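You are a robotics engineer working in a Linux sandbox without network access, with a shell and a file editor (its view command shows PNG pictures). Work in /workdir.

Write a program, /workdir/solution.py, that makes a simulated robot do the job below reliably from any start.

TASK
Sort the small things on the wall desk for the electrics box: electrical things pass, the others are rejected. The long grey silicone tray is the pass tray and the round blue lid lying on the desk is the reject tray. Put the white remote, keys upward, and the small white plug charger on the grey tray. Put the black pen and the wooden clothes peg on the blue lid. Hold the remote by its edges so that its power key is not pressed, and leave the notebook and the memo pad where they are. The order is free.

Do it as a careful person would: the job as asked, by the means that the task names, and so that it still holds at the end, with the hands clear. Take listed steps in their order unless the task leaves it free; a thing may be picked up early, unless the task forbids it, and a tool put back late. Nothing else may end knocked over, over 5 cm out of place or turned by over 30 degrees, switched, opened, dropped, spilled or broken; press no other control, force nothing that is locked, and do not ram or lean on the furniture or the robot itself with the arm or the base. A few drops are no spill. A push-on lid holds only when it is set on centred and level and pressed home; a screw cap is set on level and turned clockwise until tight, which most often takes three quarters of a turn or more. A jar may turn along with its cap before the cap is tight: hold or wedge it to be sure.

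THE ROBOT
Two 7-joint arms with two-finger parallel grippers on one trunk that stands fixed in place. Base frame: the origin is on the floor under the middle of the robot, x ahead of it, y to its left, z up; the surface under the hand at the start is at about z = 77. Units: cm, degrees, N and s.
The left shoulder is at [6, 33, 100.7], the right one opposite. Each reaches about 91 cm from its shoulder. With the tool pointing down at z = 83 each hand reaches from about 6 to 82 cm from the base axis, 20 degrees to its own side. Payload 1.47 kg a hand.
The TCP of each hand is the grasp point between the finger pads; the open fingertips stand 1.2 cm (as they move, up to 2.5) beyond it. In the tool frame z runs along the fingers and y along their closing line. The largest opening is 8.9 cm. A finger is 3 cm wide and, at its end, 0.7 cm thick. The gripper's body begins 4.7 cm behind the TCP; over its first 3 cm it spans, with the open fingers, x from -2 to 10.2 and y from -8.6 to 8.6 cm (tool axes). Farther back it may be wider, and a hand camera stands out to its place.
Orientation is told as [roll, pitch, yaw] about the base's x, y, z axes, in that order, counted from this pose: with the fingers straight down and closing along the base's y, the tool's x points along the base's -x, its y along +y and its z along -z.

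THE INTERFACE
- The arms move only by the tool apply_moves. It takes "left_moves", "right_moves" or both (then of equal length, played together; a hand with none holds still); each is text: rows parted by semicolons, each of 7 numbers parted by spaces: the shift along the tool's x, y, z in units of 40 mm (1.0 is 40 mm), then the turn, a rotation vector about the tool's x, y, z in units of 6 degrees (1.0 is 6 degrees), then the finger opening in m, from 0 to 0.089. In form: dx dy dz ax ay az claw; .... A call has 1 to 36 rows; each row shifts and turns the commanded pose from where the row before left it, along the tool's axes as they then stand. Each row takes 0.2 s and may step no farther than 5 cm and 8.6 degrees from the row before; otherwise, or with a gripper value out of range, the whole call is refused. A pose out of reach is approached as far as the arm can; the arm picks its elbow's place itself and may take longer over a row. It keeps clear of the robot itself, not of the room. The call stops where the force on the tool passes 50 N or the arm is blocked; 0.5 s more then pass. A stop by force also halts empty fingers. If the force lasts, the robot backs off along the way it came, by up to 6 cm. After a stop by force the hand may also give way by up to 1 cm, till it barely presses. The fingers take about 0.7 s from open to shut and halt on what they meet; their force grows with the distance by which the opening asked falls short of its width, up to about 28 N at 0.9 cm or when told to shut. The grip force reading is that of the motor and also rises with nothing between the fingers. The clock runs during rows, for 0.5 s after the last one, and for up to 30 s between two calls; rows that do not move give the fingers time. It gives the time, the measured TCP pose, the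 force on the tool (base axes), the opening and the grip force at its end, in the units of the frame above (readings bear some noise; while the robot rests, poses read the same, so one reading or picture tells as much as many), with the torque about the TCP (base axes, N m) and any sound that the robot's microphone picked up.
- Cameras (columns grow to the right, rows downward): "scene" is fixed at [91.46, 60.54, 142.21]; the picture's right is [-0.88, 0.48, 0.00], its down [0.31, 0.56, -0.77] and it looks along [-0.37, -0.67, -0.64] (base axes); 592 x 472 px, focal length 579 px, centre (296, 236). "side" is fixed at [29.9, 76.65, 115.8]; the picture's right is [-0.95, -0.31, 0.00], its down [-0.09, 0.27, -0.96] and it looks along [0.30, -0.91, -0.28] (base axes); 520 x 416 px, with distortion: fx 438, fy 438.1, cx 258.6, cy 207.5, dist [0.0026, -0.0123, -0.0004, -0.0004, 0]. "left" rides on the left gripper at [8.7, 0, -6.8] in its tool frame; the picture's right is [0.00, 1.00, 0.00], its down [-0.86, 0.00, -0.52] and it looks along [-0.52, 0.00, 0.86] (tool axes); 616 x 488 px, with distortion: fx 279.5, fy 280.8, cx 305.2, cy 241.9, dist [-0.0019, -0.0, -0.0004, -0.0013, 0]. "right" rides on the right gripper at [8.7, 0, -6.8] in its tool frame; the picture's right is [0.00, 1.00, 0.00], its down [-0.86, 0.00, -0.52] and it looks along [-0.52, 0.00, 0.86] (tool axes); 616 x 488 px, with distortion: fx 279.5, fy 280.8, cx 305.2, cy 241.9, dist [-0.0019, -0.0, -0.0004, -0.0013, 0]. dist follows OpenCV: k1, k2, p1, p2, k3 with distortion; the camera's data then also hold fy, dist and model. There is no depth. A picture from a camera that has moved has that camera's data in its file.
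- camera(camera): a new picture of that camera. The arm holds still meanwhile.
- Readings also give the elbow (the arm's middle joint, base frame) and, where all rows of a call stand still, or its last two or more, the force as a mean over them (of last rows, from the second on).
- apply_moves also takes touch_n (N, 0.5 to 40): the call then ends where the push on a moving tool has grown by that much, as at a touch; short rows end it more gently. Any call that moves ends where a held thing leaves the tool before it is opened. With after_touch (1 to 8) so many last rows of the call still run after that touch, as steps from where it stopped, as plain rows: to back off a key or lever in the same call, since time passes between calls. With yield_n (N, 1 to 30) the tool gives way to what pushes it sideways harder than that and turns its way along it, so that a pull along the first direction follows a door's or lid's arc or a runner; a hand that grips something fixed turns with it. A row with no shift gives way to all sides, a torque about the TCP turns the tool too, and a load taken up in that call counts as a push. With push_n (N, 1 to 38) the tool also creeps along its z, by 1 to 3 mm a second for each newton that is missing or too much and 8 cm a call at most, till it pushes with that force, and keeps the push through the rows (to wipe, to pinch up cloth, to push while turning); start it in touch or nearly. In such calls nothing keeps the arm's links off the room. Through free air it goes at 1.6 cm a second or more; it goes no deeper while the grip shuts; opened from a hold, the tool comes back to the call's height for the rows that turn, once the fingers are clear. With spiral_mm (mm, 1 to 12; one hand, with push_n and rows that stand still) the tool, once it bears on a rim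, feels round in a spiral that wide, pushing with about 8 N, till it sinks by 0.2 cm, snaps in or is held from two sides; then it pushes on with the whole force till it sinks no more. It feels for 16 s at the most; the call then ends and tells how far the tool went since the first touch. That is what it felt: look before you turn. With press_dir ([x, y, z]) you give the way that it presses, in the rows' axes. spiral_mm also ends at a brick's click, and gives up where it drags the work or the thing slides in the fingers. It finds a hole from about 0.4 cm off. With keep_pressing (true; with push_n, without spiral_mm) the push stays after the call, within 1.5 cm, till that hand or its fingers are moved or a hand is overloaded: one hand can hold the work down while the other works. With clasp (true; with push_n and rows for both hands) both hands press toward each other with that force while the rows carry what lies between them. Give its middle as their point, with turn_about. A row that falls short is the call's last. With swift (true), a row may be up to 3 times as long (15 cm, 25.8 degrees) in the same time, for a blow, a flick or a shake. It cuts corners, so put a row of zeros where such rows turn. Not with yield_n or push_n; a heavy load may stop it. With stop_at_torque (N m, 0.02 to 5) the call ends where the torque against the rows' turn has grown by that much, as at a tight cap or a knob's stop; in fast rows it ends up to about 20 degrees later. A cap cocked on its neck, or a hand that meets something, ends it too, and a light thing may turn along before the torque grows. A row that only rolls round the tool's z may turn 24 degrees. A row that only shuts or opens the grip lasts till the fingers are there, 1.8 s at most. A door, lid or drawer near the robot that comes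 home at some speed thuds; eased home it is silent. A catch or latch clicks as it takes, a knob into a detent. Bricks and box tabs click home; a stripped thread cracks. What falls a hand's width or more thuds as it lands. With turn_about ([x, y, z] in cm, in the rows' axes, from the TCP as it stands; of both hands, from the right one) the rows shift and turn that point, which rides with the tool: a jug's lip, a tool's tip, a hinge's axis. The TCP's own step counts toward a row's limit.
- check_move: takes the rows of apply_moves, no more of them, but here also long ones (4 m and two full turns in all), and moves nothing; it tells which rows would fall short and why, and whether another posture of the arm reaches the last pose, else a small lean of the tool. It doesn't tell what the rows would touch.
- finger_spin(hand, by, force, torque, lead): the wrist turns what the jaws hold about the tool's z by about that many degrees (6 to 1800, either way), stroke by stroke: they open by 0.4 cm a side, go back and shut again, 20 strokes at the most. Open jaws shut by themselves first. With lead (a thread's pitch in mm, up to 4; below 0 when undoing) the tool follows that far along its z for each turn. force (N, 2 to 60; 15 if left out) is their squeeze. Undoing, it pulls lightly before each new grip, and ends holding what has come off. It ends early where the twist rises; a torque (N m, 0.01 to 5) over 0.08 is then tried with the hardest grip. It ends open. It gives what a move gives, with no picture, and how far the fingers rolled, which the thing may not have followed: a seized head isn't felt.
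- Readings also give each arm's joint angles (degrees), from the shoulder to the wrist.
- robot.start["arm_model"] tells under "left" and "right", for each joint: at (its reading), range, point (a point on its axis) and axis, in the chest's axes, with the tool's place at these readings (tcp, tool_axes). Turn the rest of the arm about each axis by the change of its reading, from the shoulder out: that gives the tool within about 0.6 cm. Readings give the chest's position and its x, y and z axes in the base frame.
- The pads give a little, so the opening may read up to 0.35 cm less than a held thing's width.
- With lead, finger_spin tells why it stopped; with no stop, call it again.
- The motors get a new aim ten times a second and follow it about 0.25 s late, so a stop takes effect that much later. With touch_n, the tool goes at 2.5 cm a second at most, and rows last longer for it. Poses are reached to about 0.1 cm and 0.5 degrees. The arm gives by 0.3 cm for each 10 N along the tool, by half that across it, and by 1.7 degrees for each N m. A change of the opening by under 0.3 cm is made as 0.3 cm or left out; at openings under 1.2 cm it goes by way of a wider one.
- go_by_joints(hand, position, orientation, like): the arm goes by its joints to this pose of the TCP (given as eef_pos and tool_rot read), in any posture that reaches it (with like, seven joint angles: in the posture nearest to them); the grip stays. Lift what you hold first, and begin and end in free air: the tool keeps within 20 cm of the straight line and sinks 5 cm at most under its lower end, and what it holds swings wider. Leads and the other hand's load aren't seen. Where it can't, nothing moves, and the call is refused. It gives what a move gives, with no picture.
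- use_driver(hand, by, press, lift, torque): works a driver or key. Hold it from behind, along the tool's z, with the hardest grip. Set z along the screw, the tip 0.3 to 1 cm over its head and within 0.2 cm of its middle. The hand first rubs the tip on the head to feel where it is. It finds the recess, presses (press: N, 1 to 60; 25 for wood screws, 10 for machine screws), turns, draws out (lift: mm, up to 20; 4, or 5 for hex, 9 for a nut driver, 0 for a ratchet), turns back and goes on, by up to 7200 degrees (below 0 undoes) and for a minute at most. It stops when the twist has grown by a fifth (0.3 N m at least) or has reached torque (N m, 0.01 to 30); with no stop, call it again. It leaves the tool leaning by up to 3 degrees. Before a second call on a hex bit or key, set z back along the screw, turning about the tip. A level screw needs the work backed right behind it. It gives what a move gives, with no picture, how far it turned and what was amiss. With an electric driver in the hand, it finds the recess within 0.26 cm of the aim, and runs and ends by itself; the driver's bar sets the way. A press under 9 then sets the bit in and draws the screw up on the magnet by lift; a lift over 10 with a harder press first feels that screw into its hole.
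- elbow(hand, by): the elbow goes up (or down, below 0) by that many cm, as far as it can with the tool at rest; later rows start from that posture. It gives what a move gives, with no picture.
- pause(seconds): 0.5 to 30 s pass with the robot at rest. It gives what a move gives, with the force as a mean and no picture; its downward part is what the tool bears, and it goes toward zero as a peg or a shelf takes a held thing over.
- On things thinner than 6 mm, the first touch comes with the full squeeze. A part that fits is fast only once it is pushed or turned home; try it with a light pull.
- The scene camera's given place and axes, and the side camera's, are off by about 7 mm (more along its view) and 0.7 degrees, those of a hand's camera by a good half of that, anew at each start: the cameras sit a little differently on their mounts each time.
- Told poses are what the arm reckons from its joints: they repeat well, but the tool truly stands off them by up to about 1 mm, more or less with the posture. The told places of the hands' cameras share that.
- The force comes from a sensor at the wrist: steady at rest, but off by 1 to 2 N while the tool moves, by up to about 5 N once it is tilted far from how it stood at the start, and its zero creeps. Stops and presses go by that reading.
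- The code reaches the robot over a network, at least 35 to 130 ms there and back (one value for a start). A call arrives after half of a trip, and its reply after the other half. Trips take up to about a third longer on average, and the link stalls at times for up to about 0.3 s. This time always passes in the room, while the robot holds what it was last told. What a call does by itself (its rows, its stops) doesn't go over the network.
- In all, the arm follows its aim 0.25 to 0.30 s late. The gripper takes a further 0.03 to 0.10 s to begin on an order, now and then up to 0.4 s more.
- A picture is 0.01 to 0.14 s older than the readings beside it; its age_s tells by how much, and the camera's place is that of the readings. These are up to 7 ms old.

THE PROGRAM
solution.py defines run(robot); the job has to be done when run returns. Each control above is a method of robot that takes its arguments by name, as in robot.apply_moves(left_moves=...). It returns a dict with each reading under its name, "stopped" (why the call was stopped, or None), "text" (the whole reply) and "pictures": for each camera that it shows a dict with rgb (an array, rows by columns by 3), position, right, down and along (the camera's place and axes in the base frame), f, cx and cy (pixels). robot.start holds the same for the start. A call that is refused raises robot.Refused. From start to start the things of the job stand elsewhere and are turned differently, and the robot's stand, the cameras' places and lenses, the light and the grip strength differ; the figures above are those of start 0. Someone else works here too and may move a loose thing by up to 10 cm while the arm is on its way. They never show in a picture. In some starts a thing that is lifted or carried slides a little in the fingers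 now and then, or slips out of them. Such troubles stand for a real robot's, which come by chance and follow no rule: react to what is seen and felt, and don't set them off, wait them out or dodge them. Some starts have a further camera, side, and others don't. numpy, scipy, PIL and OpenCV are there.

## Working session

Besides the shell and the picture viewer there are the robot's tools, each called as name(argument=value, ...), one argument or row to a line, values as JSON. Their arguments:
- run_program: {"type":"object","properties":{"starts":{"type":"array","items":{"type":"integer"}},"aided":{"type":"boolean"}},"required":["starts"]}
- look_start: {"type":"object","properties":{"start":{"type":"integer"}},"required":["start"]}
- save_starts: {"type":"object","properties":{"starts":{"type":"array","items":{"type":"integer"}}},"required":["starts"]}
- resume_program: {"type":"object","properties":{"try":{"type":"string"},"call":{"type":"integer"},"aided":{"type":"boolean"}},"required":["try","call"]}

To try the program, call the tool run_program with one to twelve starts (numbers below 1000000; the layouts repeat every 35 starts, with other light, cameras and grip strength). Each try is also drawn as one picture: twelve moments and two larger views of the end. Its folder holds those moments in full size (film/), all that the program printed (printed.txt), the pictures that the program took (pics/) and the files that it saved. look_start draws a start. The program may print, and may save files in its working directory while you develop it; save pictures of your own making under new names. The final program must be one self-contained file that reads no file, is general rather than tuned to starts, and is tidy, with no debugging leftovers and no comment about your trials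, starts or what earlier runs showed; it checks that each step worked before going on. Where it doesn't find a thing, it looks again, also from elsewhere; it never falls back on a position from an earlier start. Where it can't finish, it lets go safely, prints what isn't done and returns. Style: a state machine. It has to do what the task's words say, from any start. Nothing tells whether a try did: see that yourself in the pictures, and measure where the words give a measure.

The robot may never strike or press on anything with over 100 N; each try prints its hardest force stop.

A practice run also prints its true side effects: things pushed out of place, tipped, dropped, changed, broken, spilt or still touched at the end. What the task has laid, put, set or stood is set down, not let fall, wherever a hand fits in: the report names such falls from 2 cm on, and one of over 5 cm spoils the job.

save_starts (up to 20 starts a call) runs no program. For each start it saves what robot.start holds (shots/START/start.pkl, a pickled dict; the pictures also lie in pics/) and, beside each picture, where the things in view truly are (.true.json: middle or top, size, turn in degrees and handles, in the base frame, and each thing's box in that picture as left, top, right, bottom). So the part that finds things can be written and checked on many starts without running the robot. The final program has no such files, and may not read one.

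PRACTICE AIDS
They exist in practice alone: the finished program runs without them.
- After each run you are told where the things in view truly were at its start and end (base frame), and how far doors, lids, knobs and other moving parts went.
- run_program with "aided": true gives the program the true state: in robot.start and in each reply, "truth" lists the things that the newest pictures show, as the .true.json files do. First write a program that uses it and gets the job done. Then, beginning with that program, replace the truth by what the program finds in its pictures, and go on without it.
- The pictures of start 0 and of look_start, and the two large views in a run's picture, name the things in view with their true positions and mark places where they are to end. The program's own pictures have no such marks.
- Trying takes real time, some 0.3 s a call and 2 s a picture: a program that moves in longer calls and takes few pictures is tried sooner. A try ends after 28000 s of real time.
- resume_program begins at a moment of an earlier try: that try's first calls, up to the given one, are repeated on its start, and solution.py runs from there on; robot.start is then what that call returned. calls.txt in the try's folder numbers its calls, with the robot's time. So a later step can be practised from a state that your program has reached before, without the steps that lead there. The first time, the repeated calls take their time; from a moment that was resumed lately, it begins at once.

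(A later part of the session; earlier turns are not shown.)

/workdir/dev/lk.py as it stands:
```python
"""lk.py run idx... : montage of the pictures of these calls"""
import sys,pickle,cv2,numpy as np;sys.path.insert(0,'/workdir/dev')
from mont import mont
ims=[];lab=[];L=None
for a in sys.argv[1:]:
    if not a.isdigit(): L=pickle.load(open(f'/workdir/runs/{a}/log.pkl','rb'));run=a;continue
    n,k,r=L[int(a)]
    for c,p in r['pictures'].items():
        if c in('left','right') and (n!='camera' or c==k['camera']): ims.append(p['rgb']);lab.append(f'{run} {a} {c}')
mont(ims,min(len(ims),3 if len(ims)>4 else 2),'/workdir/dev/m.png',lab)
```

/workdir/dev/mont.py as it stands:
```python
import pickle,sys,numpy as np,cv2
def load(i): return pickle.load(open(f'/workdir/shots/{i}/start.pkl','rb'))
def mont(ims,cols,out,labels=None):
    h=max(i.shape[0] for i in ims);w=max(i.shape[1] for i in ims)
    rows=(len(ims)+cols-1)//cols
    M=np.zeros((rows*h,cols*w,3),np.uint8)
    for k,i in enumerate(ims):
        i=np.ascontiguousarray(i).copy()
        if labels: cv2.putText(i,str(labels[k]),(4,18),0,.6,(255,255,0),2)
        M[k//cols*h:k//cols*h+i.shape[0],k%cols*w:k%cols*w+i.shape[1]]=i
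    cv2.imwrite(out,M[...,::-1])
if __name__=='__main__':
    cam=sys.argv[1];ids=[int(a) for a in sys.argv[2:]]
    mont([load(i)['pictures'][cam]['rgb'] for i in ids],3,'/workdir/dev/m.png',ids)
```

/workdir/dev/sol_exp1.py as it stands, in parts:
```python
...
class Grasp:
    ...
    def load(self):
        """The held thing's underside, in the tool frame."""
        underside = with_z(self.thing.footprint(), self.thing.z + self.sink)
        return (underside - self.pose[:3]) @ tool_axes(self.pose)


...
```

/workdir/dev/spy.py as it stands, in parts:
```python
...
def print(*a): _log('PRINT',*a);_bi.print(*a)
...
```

```bash
cd /workdir && echo 37; sed -n 170,215p runs/012_start37/dbg.txt | cut -c1-170; echo 38; sed -n 78,112p runs/012_start38/dbg.txt | cut -c1-170;  sed -n 191,212p runs/012_start38/dbg.txt | cut -c1-170
```

```text
37
   . 108 205.5 left 5 [84.87, 22.04, 83.06] [-0.1, 25.0, -174.5] F [-0.2, 0.2, -0.4] gap 3.6 q [2, 63, 14, 52, -26, 43, 27] e [34, 31, 110] 
   . 109 213.1 left 34 [53.33, -14.18, 83.04] [-0.2, 25.0, 53.9] F [0.5, -0.4, -0.8] gap 3.6 q [2, 65, 60, 73, -30, 63, -73] e [33, 27, 111] 
   . 110 214.1 left 2 [53.4, -14.27, 83.19] [0.3, 25.0, 53.5] F [0.8, -0.1, -0.3] gap 5.21 q [3, 65, 60, 71, -30, 64, -74] e [33, 27, 111] 
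   . 111 215.5 left 4 [53.31, -14.24, 83.13] [-0.1, 25.0, 53.9] F [0.7, -0.3, -0.2] gap 0.0 q [2, 65, 60, 73, -30, 63, -73] e [33, 27, 111] 
PRINT forced drop charger 34 37 [ 53.1 -14.6]
PRINT Trouble in CARRY: forced drop
RECOVER
   . 112 216.5 left 2 [53.27, -14.27, 85.17] [-0.2, 25.0, 53.8] F [0.6, -0.3, -0.4] gap 0.0 q [2, 63, 61, 72, -29, 65, -73] e [33, 27, 112] 
   . 113 218.4 left 4 [53.27, -14.25, 85.13] [-0.1, 25.0, 53.9] F [0.6, -0.2, -0.4] gap 6.0 q [2, 63, 61, 72, -29, 65, -73] e [33, 27, 112] 
   . 114 219.7 left 3 [53.75, -13.55, 87.06] [-0.1, 25.0, 53.8] F [0.6, -0.2, -0.4] gap 6.0 q [2, 62, 61, 71, -28, 67, -74] e [33, 28, 112] 
  look 115 left tray(0.2 0.2 1) charger(0.0 -0.1 -1) | sought | cpu 0.6
SURVEY
CHOOSE
  plan charger  left [53.2, -14.3, 80.4, -126.9, 15.0, 0.0] open 4.7 w 3.6 foot 77.6 cost 1.4 spot [50.6, -16.7, 77.6, 585.6] cpu 0.9
APPROACH
   . 116 226.1 left 19 [49.47, 12.74, 100.72] [-0.3, 0.0, 155.0] F [0.2, 0.1, 0.0] gap 8.88 q [-37, 1, 62, 110, -2, 70, 1] e [11, 31, 130] 
   . 117 227.1 left elbow [49.47, 12.74, 100.71] [-0.3, 0.0, 154.9] F [0.3, 0.0, -0.1] gap 8.88 q [-37, 1, 62, 110, -2, 70, 1] e [11, 31, 130] left hand out of reach, app
   . 118 229.1 left go_by_joints [49.47, 12.73, 100.72] [-0.3, 0.0, 154.9] F [0.2, 0.0, -0.1] gap 8.88 q [-21, 1, 46, 110, -1, 70, 1] e [11, 31, 130] 
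   . 119 233.8 left 18 [54.12, -12.97, 86.2] [0.2, 15.0, 53.2] F [0.5, -0.2, -0.3] gap 4.73 q [9, 56, 51, 70, -27, 68, -73] e [31, 25, 114] 
  look 120 left tray(0.2 0.2 1) charger(0.1 -0.1 -1) | sought | cpu 0.4
  plan charger  left [53.0, -14.5, 80.2, -126.9, 5.0, 0.0] open 4.7 w 3.6 foot 77.6 cost 1.1 spot [50.6, -16.7, 77.6, 585.6] cpu 0.9
GRASP
   . 121 237.0 left 6 [53.16, -14.27, 83.36] [-0.1, 5.1, 53.1] F [0.4, 0.1, 0.0] gap 4.73 q [16, 56, 46, 69, -35, 68, -66] e [30, 22, 114] 
  look 122 left charger(0.0 -0.1 -1) | sought | cpu 0.1
   . 123 242.0 left 33 [53.16, -14.43, 80.0] [0.0, 5.1, 53.1] F [0.3, 0.0, 0.6] gap 4.73 q [17, 59, 45, 70, -36, 64, -66] e [31, 22, 113] STOP stopped in row 21 (left han
   . 124 242.8 left 1 [52.95, -14.52, 80.24] [-0.1, 5.1, 53.1] F [0.4, -0.1, -0.1] gap 4.73 q [17, 59, 45, 71, -36, 64, -66] e [31, 22, 113] 
   . 125 244.4 left 4 [52.98, -14.5, 80.25] [0.0, 4.7, 53.1] F [0.0, -0.1, -0.1] gap 3.6 q [17, 59, 45, 70, -36, 65, -66] e [31, 22, 113] 
CARRY
   . 126 245.8 left 4 [53.0, -14.48, 82.84] [0.0, 4.7, 53.1] F [0.3, 0.0, -0.7] gap 3.6 q [17, 57, 45, 69, -35, 67, -66] e [30, 22, 114] 
   . 127 247.7 left 6 [50.56, -16.66, 82.89] [-0.1, 5.1, 45.7] F [0.4, 0.1, -0.6] gap 3.6 q [19, 57, 47, 69, -36, 68, -71] e [30, 21, 114] 
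  look 128 left  | sought | cpu 0.2
PLACE
   . 129 249.0 left 2 [50.65, -16.71, 82.84] [0.0, 5.1, 45.7] F [0.4, 0.0, -0.5] gap 3.6 q [19, 57, 47, 69, -36, 68, -71] e [30, 21, 113] 
   . 130 254.0 left 36 [50.63, -16.61, 80.26] [0.0, 5.0, 45.2] F [0.3, 0.1, 0.6] gap 3.6 q [19, 59, 45, 70, -36, 66, -71] e [30, 20, 113] STOP stopped in row 22 (left han
   . 131 255.6 left 4 [50.63, -16.61, 80.26] [0.0, 5.0, 45.2] F [0.4, 0.2, 0.1] gap 4.68 q [19, 59, 45, 70, -36, 66, -71] e [30, 20, 113] 
   . 132 257.3 left 5 [51.0, -16.22, 86.28] [0.0, 5.0, 45.2] F [0.4, 0.1, -0.1] gap 4.68 q [19, 55, 47, 67, -34, 72, -73] e [29, 21, 115] 
  look 133 left charger(0.1 -0.1 4) | sought | cpu 0.5
SURVEY
CHOOSE
CHECK
SURVEY
   . 134 262.5 left 20 [63.96, -6.07, 100.55] [0.2, 29.9, 150.2] F [-0.2, 0.4, 0.2] gap 8.88 q [10, 27, 29, 90, -24, 38, 19] e [22, 27, 125] 
  look 135 left lid(0.2 0.1 0) notebook(0.0 -0.1 -1) memo(0.2 -0.5 -0) pen(-0.2 0.5 0) peg(0.0 -0.2 1) | sought charger remote tray | cpu 0.9
   . 136 266.4 left 11 [41.41, -7.72, 101.48] [-0.4, 20.0, 134.9] F [-0.1, 0.3, 0.1] gap 8.88 q [8, -3, 41, 118, 0, 44, 4] e [8, 29, 130] 
  look 137 left lid=(0.2 0.1 0) tray(0.2 -0.1 1) notebook=(0.0 -0.1 -1) memo(0.0 -0.4 0) remote MOVED(4.5)(0.1 0.1 -0) charger(-0.2 0.0 0) pen=(-0.2 0.5 0) peg=(0.0 -0.2 
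REPORT
38
   . 49 95.5 right 4 [63.41, -26.3, 85.25] [15.0, 0.1, -130.0] F [0.2, -0.1, -0.2] gap 3.2 q [20, 22, -11, 111, -12, 38, -31] e [21, -29, 126] 
   . 50 96.8 right 3 [63.09, -25.97, 87.08] [15.0, 0.1, -130.0] F [0.2, 0.2, 0.1] gap 3.2 q [20, 20, -11, 111, -12, 40, -31] e [20, -29, 126] 
  look 51 right peg MOVED(2.1)(-0.0 0.1 -1) | sought | cpu 0.3
SURVEY
CHOOSE
  plan peg  right [63.0, -26.1, 79.6, 70.2, 0.0, 0.0] open 2.5 w 1.4 foot 77.0 cost 2.5 spot [72.6, -12.8, 77.9, 210.0] cpu 0.9
APPROACH
   . 52 100.6 right 8 [62.92, -26.06, 85.54] [-0.4, 0.0, -109.7] F [-0.3, -0.2, 0.2] gap 2.4 q [9, 27, -2, 100, 1, 54, -64] e [24, -30, 125] 
  look 53 right peg(-0.1 0.0 -1) | sought | cpu 0.3
  plan peg  right [62.9, -26.0, 79.6, 70.3, 0.0, 0.0] open 2.5 w 1.4 foot 77.0 cost 1.0 spot [72.6, -12.8, 77.9, 210.0] cpu 0.7
GRASP
   . 54 103.5 right 5 [62.98, -26.12, 81.32] [0.3, -0.3, -109.7] F [0.2, 0.0, 0.2] gap 2.4 q [9, 30, -2, 102, 1, 47, -64] e [25, -30, 123] 
  look 55 right peg(-0.2 0.0 -0) | sought | cpu 0.2
   . 56 107.3 right 23 [62.89, -25.98, 79.53] [0.1, 0.2, -109.7] F [0.0, 0.0, 0.3] gap 2.4 q [8, 32, -2, 103, 1, 45, -64] e [26, -30, 123] STOP stopped in row 15 (right h
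   . 57 108.2 right 1 [62.89, -26.08, 79.62] [-0.4, 0.0, -109.7] F [0.2, -0.2, 0.1] gap 2.4 q [8, 32, -2, 102, 1, 46, -64] e [26, -30, 123] 
   . 58 110.1 right 4 [62.89, -26.08, 79.63] [-0.4, 0.0, -109.7] F [0.3, -0.1, 0.1] gap 1.28 q [8, 32, -2, 102, 1, 46, -64] e [26, -30, 123] 
CARRY
   . 59 111.8 right 5 [62.93, -26.03, 82.82] [-0.4, 0.0, -109.7] F [-0.2, 0.0, 0.1] gap 1.28 q [8, 29, -2, 101, 1, 50, -64] e [25, -30, 124] 
   . 60 115.3 right 14 [71.82, -13.17, 82.86] [0.1, 0.2, -150.0] F [-0.1, -0.2, -0.1] gap 1.28 q [20, 53, -6, 60, 6, 66, -16] e [31, -24, 114] 
  look 61 right lid=(0.0 0.1 0) pen=(0.5 -0.4 -87) BAD | sought | cpu 0.2
PLACE
   . 62 116.7 right 2 [71.91, -13.18, 82.81] [0.1, 0.1, -150.0] F [-0.3, -0.1, -0.1] gap 1.28 q [20, 54, -6, 60, 6, 67, -16] e [31, -24, 114] 
   . 63 121.9 right 36 [71.98, -13.17, 80.56] [0.1, 0.1, -150.0] F [0.0, 0.0, 0.6] gap 1.28 q [20, 55, -6, 61, 6, 64, -16] e [32, -24, 113] STOP stopped in row 23 (right 
   . 64 123.5 right 4 [71.98, -13.17, 80.56] [0.1, 0.1, -150.0] F [-0.2, -0.1, 0.1] gap 2.4 q [20, 55, -6, 61, 6, 64, -16] e [32, -24, 113] 
   . 65 125.2 right 5 [71.99, -13.15, 86.64] [0.1, 0.1, -150.0] F [0.3, 0.0, 0.2] gap 2.4 q [20, 52, -6, 56, 5, 72, -15] e [31, -25, 115] 
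  look 66 right lid(0.1 0.1 0) memo=(-0.2 -0.0 1) pen=(0.1 -0.3 45) BAD peg(-0.1 -0.0 0) | sought | cpu 0.3
SURVEY
CHOOSE
  plan remote  left [57.4, 11.1, 80.6, 47.3, 0.0, 0.0] open 6.8 w 4.8 foot 78.2 cost 1.5 spot [42.0, -8.2, 77.6, 316.0] cpu 0.5
APPROACH
PRINT Trouble in APPROACH: there is no free way for the right hand
RECOVER
  look 67 right lid(0.1 0.1 0) memo=(-0.2 -0.0 1) pen=(0.1 -0.3 45) BAD peg(-0.1 0.0 -0) | sought remote | cpu 0.4
SURVEY
   . 68 130.7 right 13 [54.32, 8.12, 93.61] [0.1, 19.8, -134.9] F [-0.2, 0.1, 0.0] gap 8.88 q [38, 20, 2, 103, 2, 37, -6] e [18, -24, 126] 
  look 120 left lid=(0.1 0.1 0) memo(-0.0 -0.6 1) remote=(0.3 0.1 -1) charger(-0.3 0.0 1) pen(0.1 -0.5 45) BAD peg(0.5 -0.4 -1) | sought | cpu 0.5
SURVEY
CHOOSE
  plan charger  left [57.8, -5.2, 81.8, -103.4, 15.0, 0.0] open 6.0 w 3.6 foot 79.0 cost 0.4 spot [50.6, -16.6, 77.6, 406.0] cpu 0.5
APPROACH
   . 121 238.5 left 5 [58.09, -3.7, 87.62] [0.0, 15.0, 76.8] F [0.1, 0.4, 0.6] gap 6.0 q [20, 35, 14, 87, 8, 54, -76] e [25, 25, 122] 
  look 122 left lid=(0.1 0.1 0) memo=(-0.0 -0.6 1) remote=(0.3 0.1 -1) charger(-0.4 -0.0 2) pen(0.0 -0.5 45) BAD peg(0.6 -0.4 -2) | sought | cpu 0.5
  plan charger  left [57.7, -5.5, 81.6, -101.7, 5.0, 0.0] open 6.0 w 3.6 foot 79.0 cost 0.1 spot [50.6, -16.6, 77.6, 406.0] cpu 0.5
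GRASP
   . 123 241.5 left 6 [57.81, -5.22, 84.71] [0.3, 5.0, 78.3] F [0.3, 0.1, 0.3] gap 6.0 q [28, 40, 9, 82, -2, 57, -66] e [26, 21, 120] 
  look 124 left charger*(-0.4 -0.0 17) BAD | sought | cpu 0.3
   . 125 247.1 left 36 [57.74, -5.48, 81.24] [-0.1, 4.8, 78.3] F [-0.1, 0.5, 1.2] gap 6.0 q [28, 42, 9, 83, -2, 53, -65] e [26, 21, 119] STOP stopped in row 23 (left hand
   . 126 248.0 left 1 [57.71, -5.45, 81.68] [-0.2, 4.9, 78.3] F [0.3, 0.4, 0.0] gap 6.0 q [28, 42, 9, 83, -2, 53, -65] e [26, 21, 119] 
   . 127 249.9 left 4 [57.72, -5.47, 81.68] [-0.3, 5.2, 78.3] F [0.2, 0.4, 0.5] gap 3.65 q [28, 42, 10, 84, -2, 53, -65] e [26, 21, 119] 
CARRY
   . 128 251.1 left 3 [57.79, -5.5, 83.69] [-0.3, 5.2, 78.3] F [0.1, 0.2, -0.1] gap 3.6 q [28, 40, 10, 82, -2, 55, -65] e [26, 22, 120] 
   . 129 254.2 left 12 [50.62, -16.45, 83.68] [0.1, 5.1, 46.1] F [0.3, 0.6, -0.5] gap 3.6 q [35, 48, 17, 70, -8, 63, -83] e [26, 17, 117] 
  look 130 left  | sought | cpu 0.2
PLACE
   . 131 255.6 left 2 [50.62, -16.53, 83.64] [0.1, 5.1, 46.1] F [0.4, 0.8, -0.1] gap 3.6 q [36, 48, 17, 70, -8, 63, -83] e [26, 17, 116] 
   . 132 261.0 left 36 [50.77, -16.4, 80.3] [-0.1, 4.8, 45.6] F [0.0, 0.4, 0.6] gap 3.6 q [36, 50, 17, 72, -9, 59, -83] e [26, 17, 116] STOP stopped in row 24 (left hand)
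   . 133 262.7 left 4 [50.77, -16.4, 80.3] [-0.1, 4.8, 45.6] F [0.0, 0.7, 0.1] gap 6.0 q [36, 50, 17, 72, -9, 59, -83] e [26, 17, 116] 
```

```bash
cd /workdir && echo 36; sed -n 32,72p runs/012_start36/dbg.txt | cut -c1-190; echo 35; sed -n 28,84p runs/012_start35/dbg.txt | cut -c1-170
```

```text
36
  look 21 right charger MOVED(3.3)(-0.4 0.4 -98) BAD pen(0.4 0.5 -1) | sought | cpu 0.5
SURVEY
CHOOSE
  plan pen  right [75.5, 5.0, 81.2, 32.1, 25.0, 0.0] open 2.8 w 1.0 foot 78.2 cost 1.1 spot [80.2, -12.5, 77.9, 30.0] cpu 0.5
APPROACH
   . 22 48.7 right 5 [73.43, 3.6, 86.64] [0.1, 25.1, -147.8] F [-0.6, 1.9, -0.2] gap 2.79 q [37, 50, -13, 69, 18, 37, -14] e [27, -18, 115] 
  look 23 right lid=(0.1 -0.2 0) notebook=(-0.2 -0.1 -0) pen(-0.1 0.5 -0) | sought | cpu 0.2
  plan pen  right [75.9, 5.2, 81.2, 32.6, 25.0, 0.0] open 2.8 w 1.0 foot 78.2 cost 1.3 spot [80.2, -12.5, 77.9, 30.0] cpu 0.5
GRASP
   . 24 51.0 right 5 [75.19, 4.87, 82.88] [-0.4, 25.0, -147.5] F [-0.6, 2.0, -0.1] gap 2.79 q [35, 59, -12, 59, 18, 38, -14] e [29, -18, 111] 
  look 25 right pen(0.6 0.3 -6) | sought | cpu 0.3
PRINT Trouble in GRASP: the pen is not where it was
RECOVER
   . 26 52.9 right 5 [73.61, 3.81, 87.04] [-0.4, 25.0, -147.5] F [-0.8, 2.0, -0.3] gap 2.79 q [36, 51, -12, 67, 18, 38, -14] e [28, -19, 115] 
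  look 27 right lid=(0.1 -0.2 0) pen(0.3 0.5 -1) | sought | cpu 0.2
SURVEY
CHOOSE
  plan pen  right [74.4, 4.2, 81.2, 32.0, 35.0, 0.0] open 2.8 w 1.0 foot 78.2 cost 3.6 spot [80.2, -12.5, 77.9, 30.0] cpu 0.7
APPROACH
   . 28 55.5 right 5 [71.49, 2.3, 86.06] [0.2, 35.2, -147.8] F [-1.0, 2.9, -0.2] gap 2.79 q [35, 42, -8, 90, 22, 14, -21] e [26, -20, 119] 
  look 29 right lid=(0.1 -0.2 0) charger=(-0.4 0.4 -98) BAD pen(0.0 0.5 -0) | sought | cpu 0.3
  plan pen  right [75.5, 5.0, 81.2, 32.6, 40.0, 0.0] open 2.8 w 1.0 foot 78.2 cost 2.7 spot [80.2, -12.5, 77.9, 30.0] cpu 0.5
GRASP
   . 30 58.1 right 6 [74.26, 4.26, 82.89] [-0.2, 39.7, -147.5] F [-1.5, 3.3, -0.5] gap 2.79 q [32, 51, -3, 82, 24, 8, -24] e [28, -19, 115] 
  look 31 right pen(0.3 0.5 -1) | sought | cpu 0.1
   . 32 62.4 right 36 [75.57, 4.93, 81.1] [0.2, 40.2, -147.3] F [-1.1, 3.4, 0.3] gap 2.79 q [32, 56, -3, 76, 23, 8, -23] e [29, -19, 113] STOP stopped in row 18 (right hand): the force on th
   . 33 63.4 right 1 [75.36, 4.93, 81.16] [0.2, 40.2, -147.3] F [-1.4, 3.4, -0.5] gap 2.79 q [32, 56, -3, 77, 23, 8, -23] e [29, -19, 113] 
   . 34 64.9 right 4 [75.42, 4.94, 81.31] [0.2, 40.3, -147.3] F [-1.1, 3.1, 1.9] gap 0.97 q [32, 56, -3, 77, 23, 8, -23] e [29, -19, 113] 
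CARRY
   . 35 66.1 right 3 [75.39, 4.97, 83.02] [0.2, 40.2, -147.2] F [-1.1, 3.3, -0.6] gap 0.97 q [33, 54, -4, 77, 23, 10, -22] e [29, -19, 114] 
   . 36 67.7 right 16 [76.5, 0.8, 83.25] [-0.1, 39.7, -148.1] F [-1.1, 3.4, -0.4] gap 0.0 q [27, 52, 0, 80, 23, 10, -27] e [29, -21, 115] STOP stopped in row 5 (right hand): the held thing l
PRINT Trouble in CARRY: the right hand was stopped in row 5 (right hand): the held thing left the tool
RECOVER
   . 37 68.6 right 2 [76.43, 0.8, 85.26] [-0.1, 39.7, -148.0] F [-1.3, 3.2, -0.5] gap 0.0 q [28, 49, -1, 81, 23, 11, -26] e [29, -21, 116] 
   . 38 70.4 right 4 [76.44, 0.8, 85.27] [-0.1, 39.7, -148.0] F [-1.3, 3.2, -0.4] gap 2.79 q [28, 49, -1, 81, 23, 11, -26] e [29, -21, 116] 
   . 39 71.6 right 3 [75.23, 0.01, 87.01] [-0.1, 39.7, -148.0] F [-1.3, 3.4, -0.5] gap 2.79 q [27, 45, -1, 86, 23, 11, -26] e [28, -22, 118] 
  look 40 right lid=(0.1 -0.2 0) charger=(-0.4 0.4 -98) BAD | sought pen | cpu 0.6
SURVEY
   . 41 74.4 right 6 [73.11, -1.05, 93.59] [-0.2, 19.9, -150.2] F [-0.6, 1.6, -0.2] gap 8.84 q [33, 44, -13, 66, 14, 51, -11] e [27, -21, 118] 
  look 42 right lid(-0.2 0.2 0) notebook(0.1 0.1 0) memo(0.1 0.3 -0) remote(0.1 0.0 -0) pen MOVED(3.0)(-0.0 0.5 -1) | sought | cpu 0.7
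CHOOSE
35
PRINT forced drop pen 12 17 [69.7 -4.3]
PRINT Trouble in CARRY: forced drop
RECOVER
   . 20 47.8 right 2 [69.8, -4.51, 85.19] [-5.1, 10.0, -150.1] F [-0.1, -0.4, -0.3] gap 0.0 q [12, 46, 16, 73, -6, 53, -5] e [30, -26, 117] 
   . 21 49.4 right 4 [69.79, -4.5, 85.24] [-5.1, 10.0, -150.1] F [0.1, -0.5, -0.5] gap 2.81 q [12, 46, 16, 73, -6, 53, -5] e [30, -26, 117] 
   . 22 50.6 right 3 [69.63, -4.78, 87.0] [-5.1, 9.9, -150.1] F [0.1, -0.2, -0.2] gap 2.81 q [12, 45, 16, 73, -6, 55, -5] e [29, -27, 118] 
  look 23 right lid(-0.0 -0.1 0) peg(0.1 0.3 0) | sought pen | cpu 0.5
SURVEY
   . 24 53.5 right 6 [65.9, -6.45, 93.59] [0.3, 20.1, -149.8] F [-0.2, -0.4, -0.7] gap 8.85 q [10, 25, 16, 97, -7, 39, -2] e [22, -29, 125] 
  look 25 right lid(-0.0 -0.1 0) notebook=(0.5 0.0 -0) memo=(0.3 0.2 1) remote(-0.2 -0.0 0) peg(0.1 0.2 -1) | sought pen | cpu 0.6
   . 26 56.6 right 9 [52.39, -9.02, 102.5] [0.1, 29.9, -150.0] F [0.3, -0.9, -0.5] gap 8.85 q [7, -11, 19, 130, 10, 31, -10] e [5, -31, 130] 
  look 27 right lid(-0.0 -0.1 0) tray=(-0.0 -0.5 0) notebook(-0.1 0.1 1) memo(0.0 0.1 1) remote(-0.2 -0.0 -1) peg=(0.1 0.2 -1) | sought pen | cpu 0.9
   . 28 60.8 right 13 [73.09, 12.3, 100.78] [-0.3, 40.1, -150.4] F [0.2, -1.3, -0.2] gap 8.85 q [26, 46, 15, 63, -22, 34, 16] e [28, -21, 118] 
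  look 29 right charger(0.1 0.1 -0) tub(-0.6 -0.1 0) | sought pen | cpu 0.7
   . 30 63.7 right 8 [59.95, 5.81, 102.55] [0.1, 30.2, -149.9] F [0.4, -0.7, -0.5] gap 8.85 q [19, 17, 20, 98, -15, 36, 16] e [18, -27, 127] 
  look 31 right lid(-0.1 -0.0 0) notebook(-0.0 0.1 -0) memo(0.1 -0.1 2) remote(0.1 0.0 0) charger=(0.1 0.1 -0) peg=(0.1 0.2 -1) | sought pen | cpu 0.8
   . 32 68.0 right 14 [43.93, -22.01, 102.56] [0.2, 29.9, -164.8] F [0.0, -1.0, -0.4] gap 8.85 q [11, -38, 5, 152, 4, 36, -2] e [-8, -35, 127] 
  look 33 right lid=(-0.1 -0.0 0) tray(0.0 0.0 -0) memo(-0.1 -0.5 0) remote=(0.1 0.0 0) | sought pen | cpu 0.8
   . 34 71.5 right 10 [28.01, -30.95, 105.76] [0.1, 0.0, 179.8] F [-0.5, -0.4, 0.1] gap 8.85 q [4, -52, 1, 142, 1, 90, 5] e [-14, -34, 123] 
   . 35 76.7 left 23 [86.77, 34.34, 100.67] [0.1, 39.8, 179.9] F [0.6, -0.7, -0.4] gap 8.89 q [150, -57, -125, 60, -59, 44, 23] e [31, 42, 114] 
   . 36 80.9 left 18 [49.51, 12.7, 100.55] [0.0, 0.1, 154.9] F [-0.1, -0.2, 0.1] gap 8.89 q [123, -26, -85, 108, -27, 75, 21] e [17, 41, 127] 
   . 37 82.0 left elbow [49.53, 12.7, 100.57] [0.0, 0.2, 154.9] F [0.0, -0.1, 0.2] gap 8.89 q [122, -6, -95, 110, -7, 70, 5] e [12, 33, 130] left hand out of reach, appro
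   . 38 84.8 left go_by_joints [49.55, 12.74, 100.52] [-0.2, 0.4, 154.9] F [-0.1, -0.4, 0.4] gap 8.89 q [45, 0, -20, 110, 0, 69, 0] e [11, 31, 130] 
   . 39 89.0 left 18 [86.76, 34.34, 100.58] [0.2, 39.6, -179.7] F [0.3, -0.5, -0.5] gap 8.89 q [13, 47, -24, 63, 27, 35, -14] e [30, 30, 117] 
  look 40 left  | sought pen | cpu 0.6
   . 41 93.9 left 18 [65.92, -2.16, 93.48] [-0.2, 20.1, 149.9] F [-0.1, -0.5, -0.2] gap 8.89 q [45, 33, -18, 85, 14, 44, -8] e [22, 20, 122] 
  look 42 left lid(-0.0 0.4 0) notebook=(-0.0 0.1 -0) memo(0.5 0.1 -0) remote=(0.1 0.0 0) peg(0.5 0.1 -2) | sought pen | cpu 0.8
   . 43 96.9 left 8 [56.59, -2.55, 103.59] [-0.2, 20.0, 149.9] F [0.3, -0.6, -0.4] gap 8.89 q [54, 13, -20, 97, 4, 51, 3] e [14, 25, 128] 
  look 44 left lid(0.1 0.4 0) tray(-0.0 -0.5 0) notebook(0.3 -0.2 -0) memo(0.3 0.2 0) remote=(0.1 0.0 0) charger=(0.1 0.1 -0) pen MOVED(3.0)(1.4 -0.3 -1) BAD | sought | c
CHOOSE
  plan pen  right [70.6, -0.8, 80.2, 27.4, 30.0, -5.0] open 2.0 w 1.0 foot 77.0 cost 8.1 spot [71.1, -10.1, 77.9, 30.0] cpu 0.8
APPROACH
   . 45 103.4 left 21 [28.06, 41.07, 105.64] [0.3, -0.1, 180.0] F [-0.2, -0.2, 0.4] gap 8.89 q [30, -59, -28, 139, -24, 96, 12] e [-13, 47, 120] 
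   . 46 108.8 right 21 [67.6, -1.6, 85.32] [5.5, 29.6, -149.7] F [-0.1, -0.9, -0.2] gap 1.98 q [17, 35, 11, 100, -30, 18, 21] e [26, -26, 122] 
  look 47 right lid=(0.1 0.4 0) pen(0.9 -0.4 -1) peg(0.3 0.1 -0) | sought | cpu 0.4
  plan pen  right [71.5, -0.4, 80.1, 26.5, 20.0, -5.0] open 2.0 w 1.0 foot 77.0 cost 8.0 spot [71.1, -10.1, 77.9, 30.0] cpu 0.3
GRASP
   . 48 111.5 right 7 [70.88, -0.55, 81.8] [5.3, 20.4, -151.8] F [0.2, -0.6, -0.4] gap 1.98 q [18, 48, 13, 80, -25, 35, 16] e [30, -24, 117] 
  look 49 right  | sought | cpu 0.2
PRINT Trouble in GRASP: the pen is not where it was
RECOVER
   . 50 113.3 right 5 [68.97, -1.0, 87.03] [5.3, 20.4, -151.8] F [0.1, -0.3, -0.4] gap 1.98 q [16, 39, 15, 85, -23, 38, 15] e [27, -25, 120] 
  look 51 right lid=(0.1 0.4 0) pen(0.9 -0.4 -1) peg(0.4 0.2 -1) | sought | cpu 0.4
SURVEY
CHOOSE
  plan pen  left [71.2, -0.5, 80.2, 26.7, 30.0, -5.0] open 2.0 w 1.0 foot 77.0 cost 9.9 spot [71.1, -10.1, 77.9, 0.0] cpu 0.4
APPROACH
   . 52 119.8 right 22 [28.1, -31.03, 105.78] [0.1, -0.4, -180.0] F [-0.3, 0.1, -0.4] gap 8.89 q [3, -51, 1, 142, 1, 90, 4] e [-14, -34, 123] 
   . 53 125.8 left 24 [68.33, -1.54, 85.18] [5.5, 30.0, -150.5] F [0.3, -0.5, -0.1] gap 1.98 q [49, 45, -20, 82, -17, 38, 77] e [23, 16, 118] 
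  look 54 left lid=(0.1 0.4 0) pen(1.1 -0.1 -2) peg(0.7 0.5 -2) | sought | cpu 0.4
  plan pen  left [70.2, -0.7, 80.2, 26.3, 30.0, -5.0] open 2.0 w 1.0 foot 77.0 cost 6.1 spot [71.1, -10.1, 77.9, 10.0] cpu 0.4
GRASP
   . 55 128.2 left 5 [69.31, -0.97, 81.8] [5.9, 29.6, -150.9] F [-0.1, -0.3, 0.1] gap 1.98 q [47, 49, -20, 82, -17, 34, 76] e [25, 16, 116] 
  look 56 left pen(1.2 -0.1 -0) BAD | sought | cpu 0.2
   . 57 132.5 left 23 [70.24, -0.64, 79.95] [5.7, 30.1, -151.0] F [0.1, -0.4, 0.3] gap 1.98 q [46, 52, -20, 79, -16, 33, 76] e [25, 15, 115] STOP stopped in row 17 (left 
   . 58 133.2 left 1 [70.21, -0.63, 80.07] [5.7, 30.1, -151.0] F [0.0, -0.5, -0.2] gap 1.98 q [46, 52, -20, 79, -16, 33, 76] e [25, 15, 115] 
   . 59 134.8 left 4 [70.21, -0.63, 80.06] [5.7, 30.1, -150.5] F [0.1, -0.8, -0.1] gap 0.95 q [46, 52, -20, 79, -16, 33, 77] e [25, 15, 115] 
```

```bash
cd /workdir/dev && python - <<'E'
import pickle
L=pickle.load(open('/workdir/runs/012_start37/log.pkl','rb'))
for i,(n,k,r) in enumerate(L[99:],99):
    for t in r.get('truth',[]) or []:
        if 'remote' in t['name']: print(i,n,t['centre'],t['yaw'])
E
cat again.py; python lk.py 012_start35 23 25 44 49 012_start36 25 40
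```

```text
99 apply_moves [42.4, -8.3, 78.5] -134.0
100 camera [42.4, -8.3, 78.5] -134.0
101 apply_moves [42.4, -8.3, 78.5] -134.0
102 camera [42.4, -8.3, 78.5] -134.0
103 apply_moves [42.4, -8.3, 78.5] -134.0
104 camera [42.4, -8.3, 78.5] -134.0
105 apply_moves [42.4, -8.3, 78.5] -134.0
106 apply_moves [42.4, -8.3, 78.5] -134.0
107 apply_moves [42.4, -8.3, 78.5] -134.0
108 apply_moves [42.4, -8.3, 78.5] -134.0
109 apply_moves [42.4, -8.3, 78.5] -134.0
110 apply_moves [42.4, -8.3, 78.5] -134.0
111 apply_moves [42.4, -8.3, 78.5] -134.0
112 apply_moves [42.4, -8.3, 78.5] -134.0
113 apply_moves [40.0, -4.5, 78.5] -134.0
114 apply_moves [40.0, -4.5, 78.5] -134.0
115 camera [40.0, -4.5, 78.5] -134.0
116 apply_moves [40.0, -4.5, 78.5] -134.0
117 elbow [40.0, -4.5, 78.5] -134.0
118 go_by_joints [40.0, -4.5, 78.5] -134.0
119 apply_moves [40.0, -4.5, 78.5] -134.0
120 camera [40.0, -4.5, 78.5] -134.0
121 apply_moves [40.0, -4.5, 78.5] -134.0
122 camera [40.0, -4.5, 78.5] -134.0
123 apply_moves [40.0, -4.5, 78.5] -134.0
124 apply_moves [40.0, -4.5, 78.5] -134.0
125 apply_moves [40.0, -4.5, 78.5] -134.0
126 apply_moves [40.0, -4.5, 78.5] -134.0
127 apply_moves [40.0, -4.5, 78.5] -134.0
128 camera [40.0, -4.5, 78.5] -134.0
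129 apply_moves [40.0, -4.5, 78.5] -134.0
130 apply_moves [40.0, -4.5, 78.5] -134.0
131 apply_moves [40.0, -4.5, 78.5] -134.0
132 apply_moves [40.0, -4.5, 78.5] -134.0
133 camera [40.0, -4.5, 78.5] -134.0
134 apply_moves [40.0, -4.5, 78.5] -134.0
135 camera [40.0, -4.5, 78.5] -134.0
136 apply_moves [40.0, -4.5, 78.5] -134.0
137 camera [40.0, -4.5, 78.5] -134.0
"""again.py run call... : reruns the run's own solution against its log and prints the fits at these calls"""
import sys,pickle,os,numpy as np
RUN=sys.argv[1];calls=[int(a) for a in sys.argv[2:]]
src=open(f'/workdir/runs/{RUN}/solution.py').read().split('import pickle as _pk')[0]
exec(src)
L=pickle.load(open(f'/workdir/runs/{RUN}/log.pkl','rb'))
class Fake:
    class Refused(Exception): pass
    start=L[0][2];i=0
    def __getattr__(s,n):
        def g(**k):
            s.i+=1
            if s.i>max(calls): raise SystemExit
            assert L[s.i][0]==n,(s.i,n);return L[s.i][2]
        return g
R=Fake();old=Finder.fit
def fit(s,p):
    f=old(s,p)
    if R.i in calls and (f.outline>0.45) and s.name in os.environ.get('N','').split(): print(R.i,'%s xy %s yaw %.0f out %.2f faint %.2f marks %.2f shown %.2f whole %d merit %.2f'%(f.thing.name,f.thing.xy.round(1),f.thing.yaw,f.outline,f.faintest,f.marks,f.shown,f.whole,f.merit),f.convinces(False))
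    return f
Finder.fit=fit
J=Job(R)
try: J.run()
except SystemExit: pass
```

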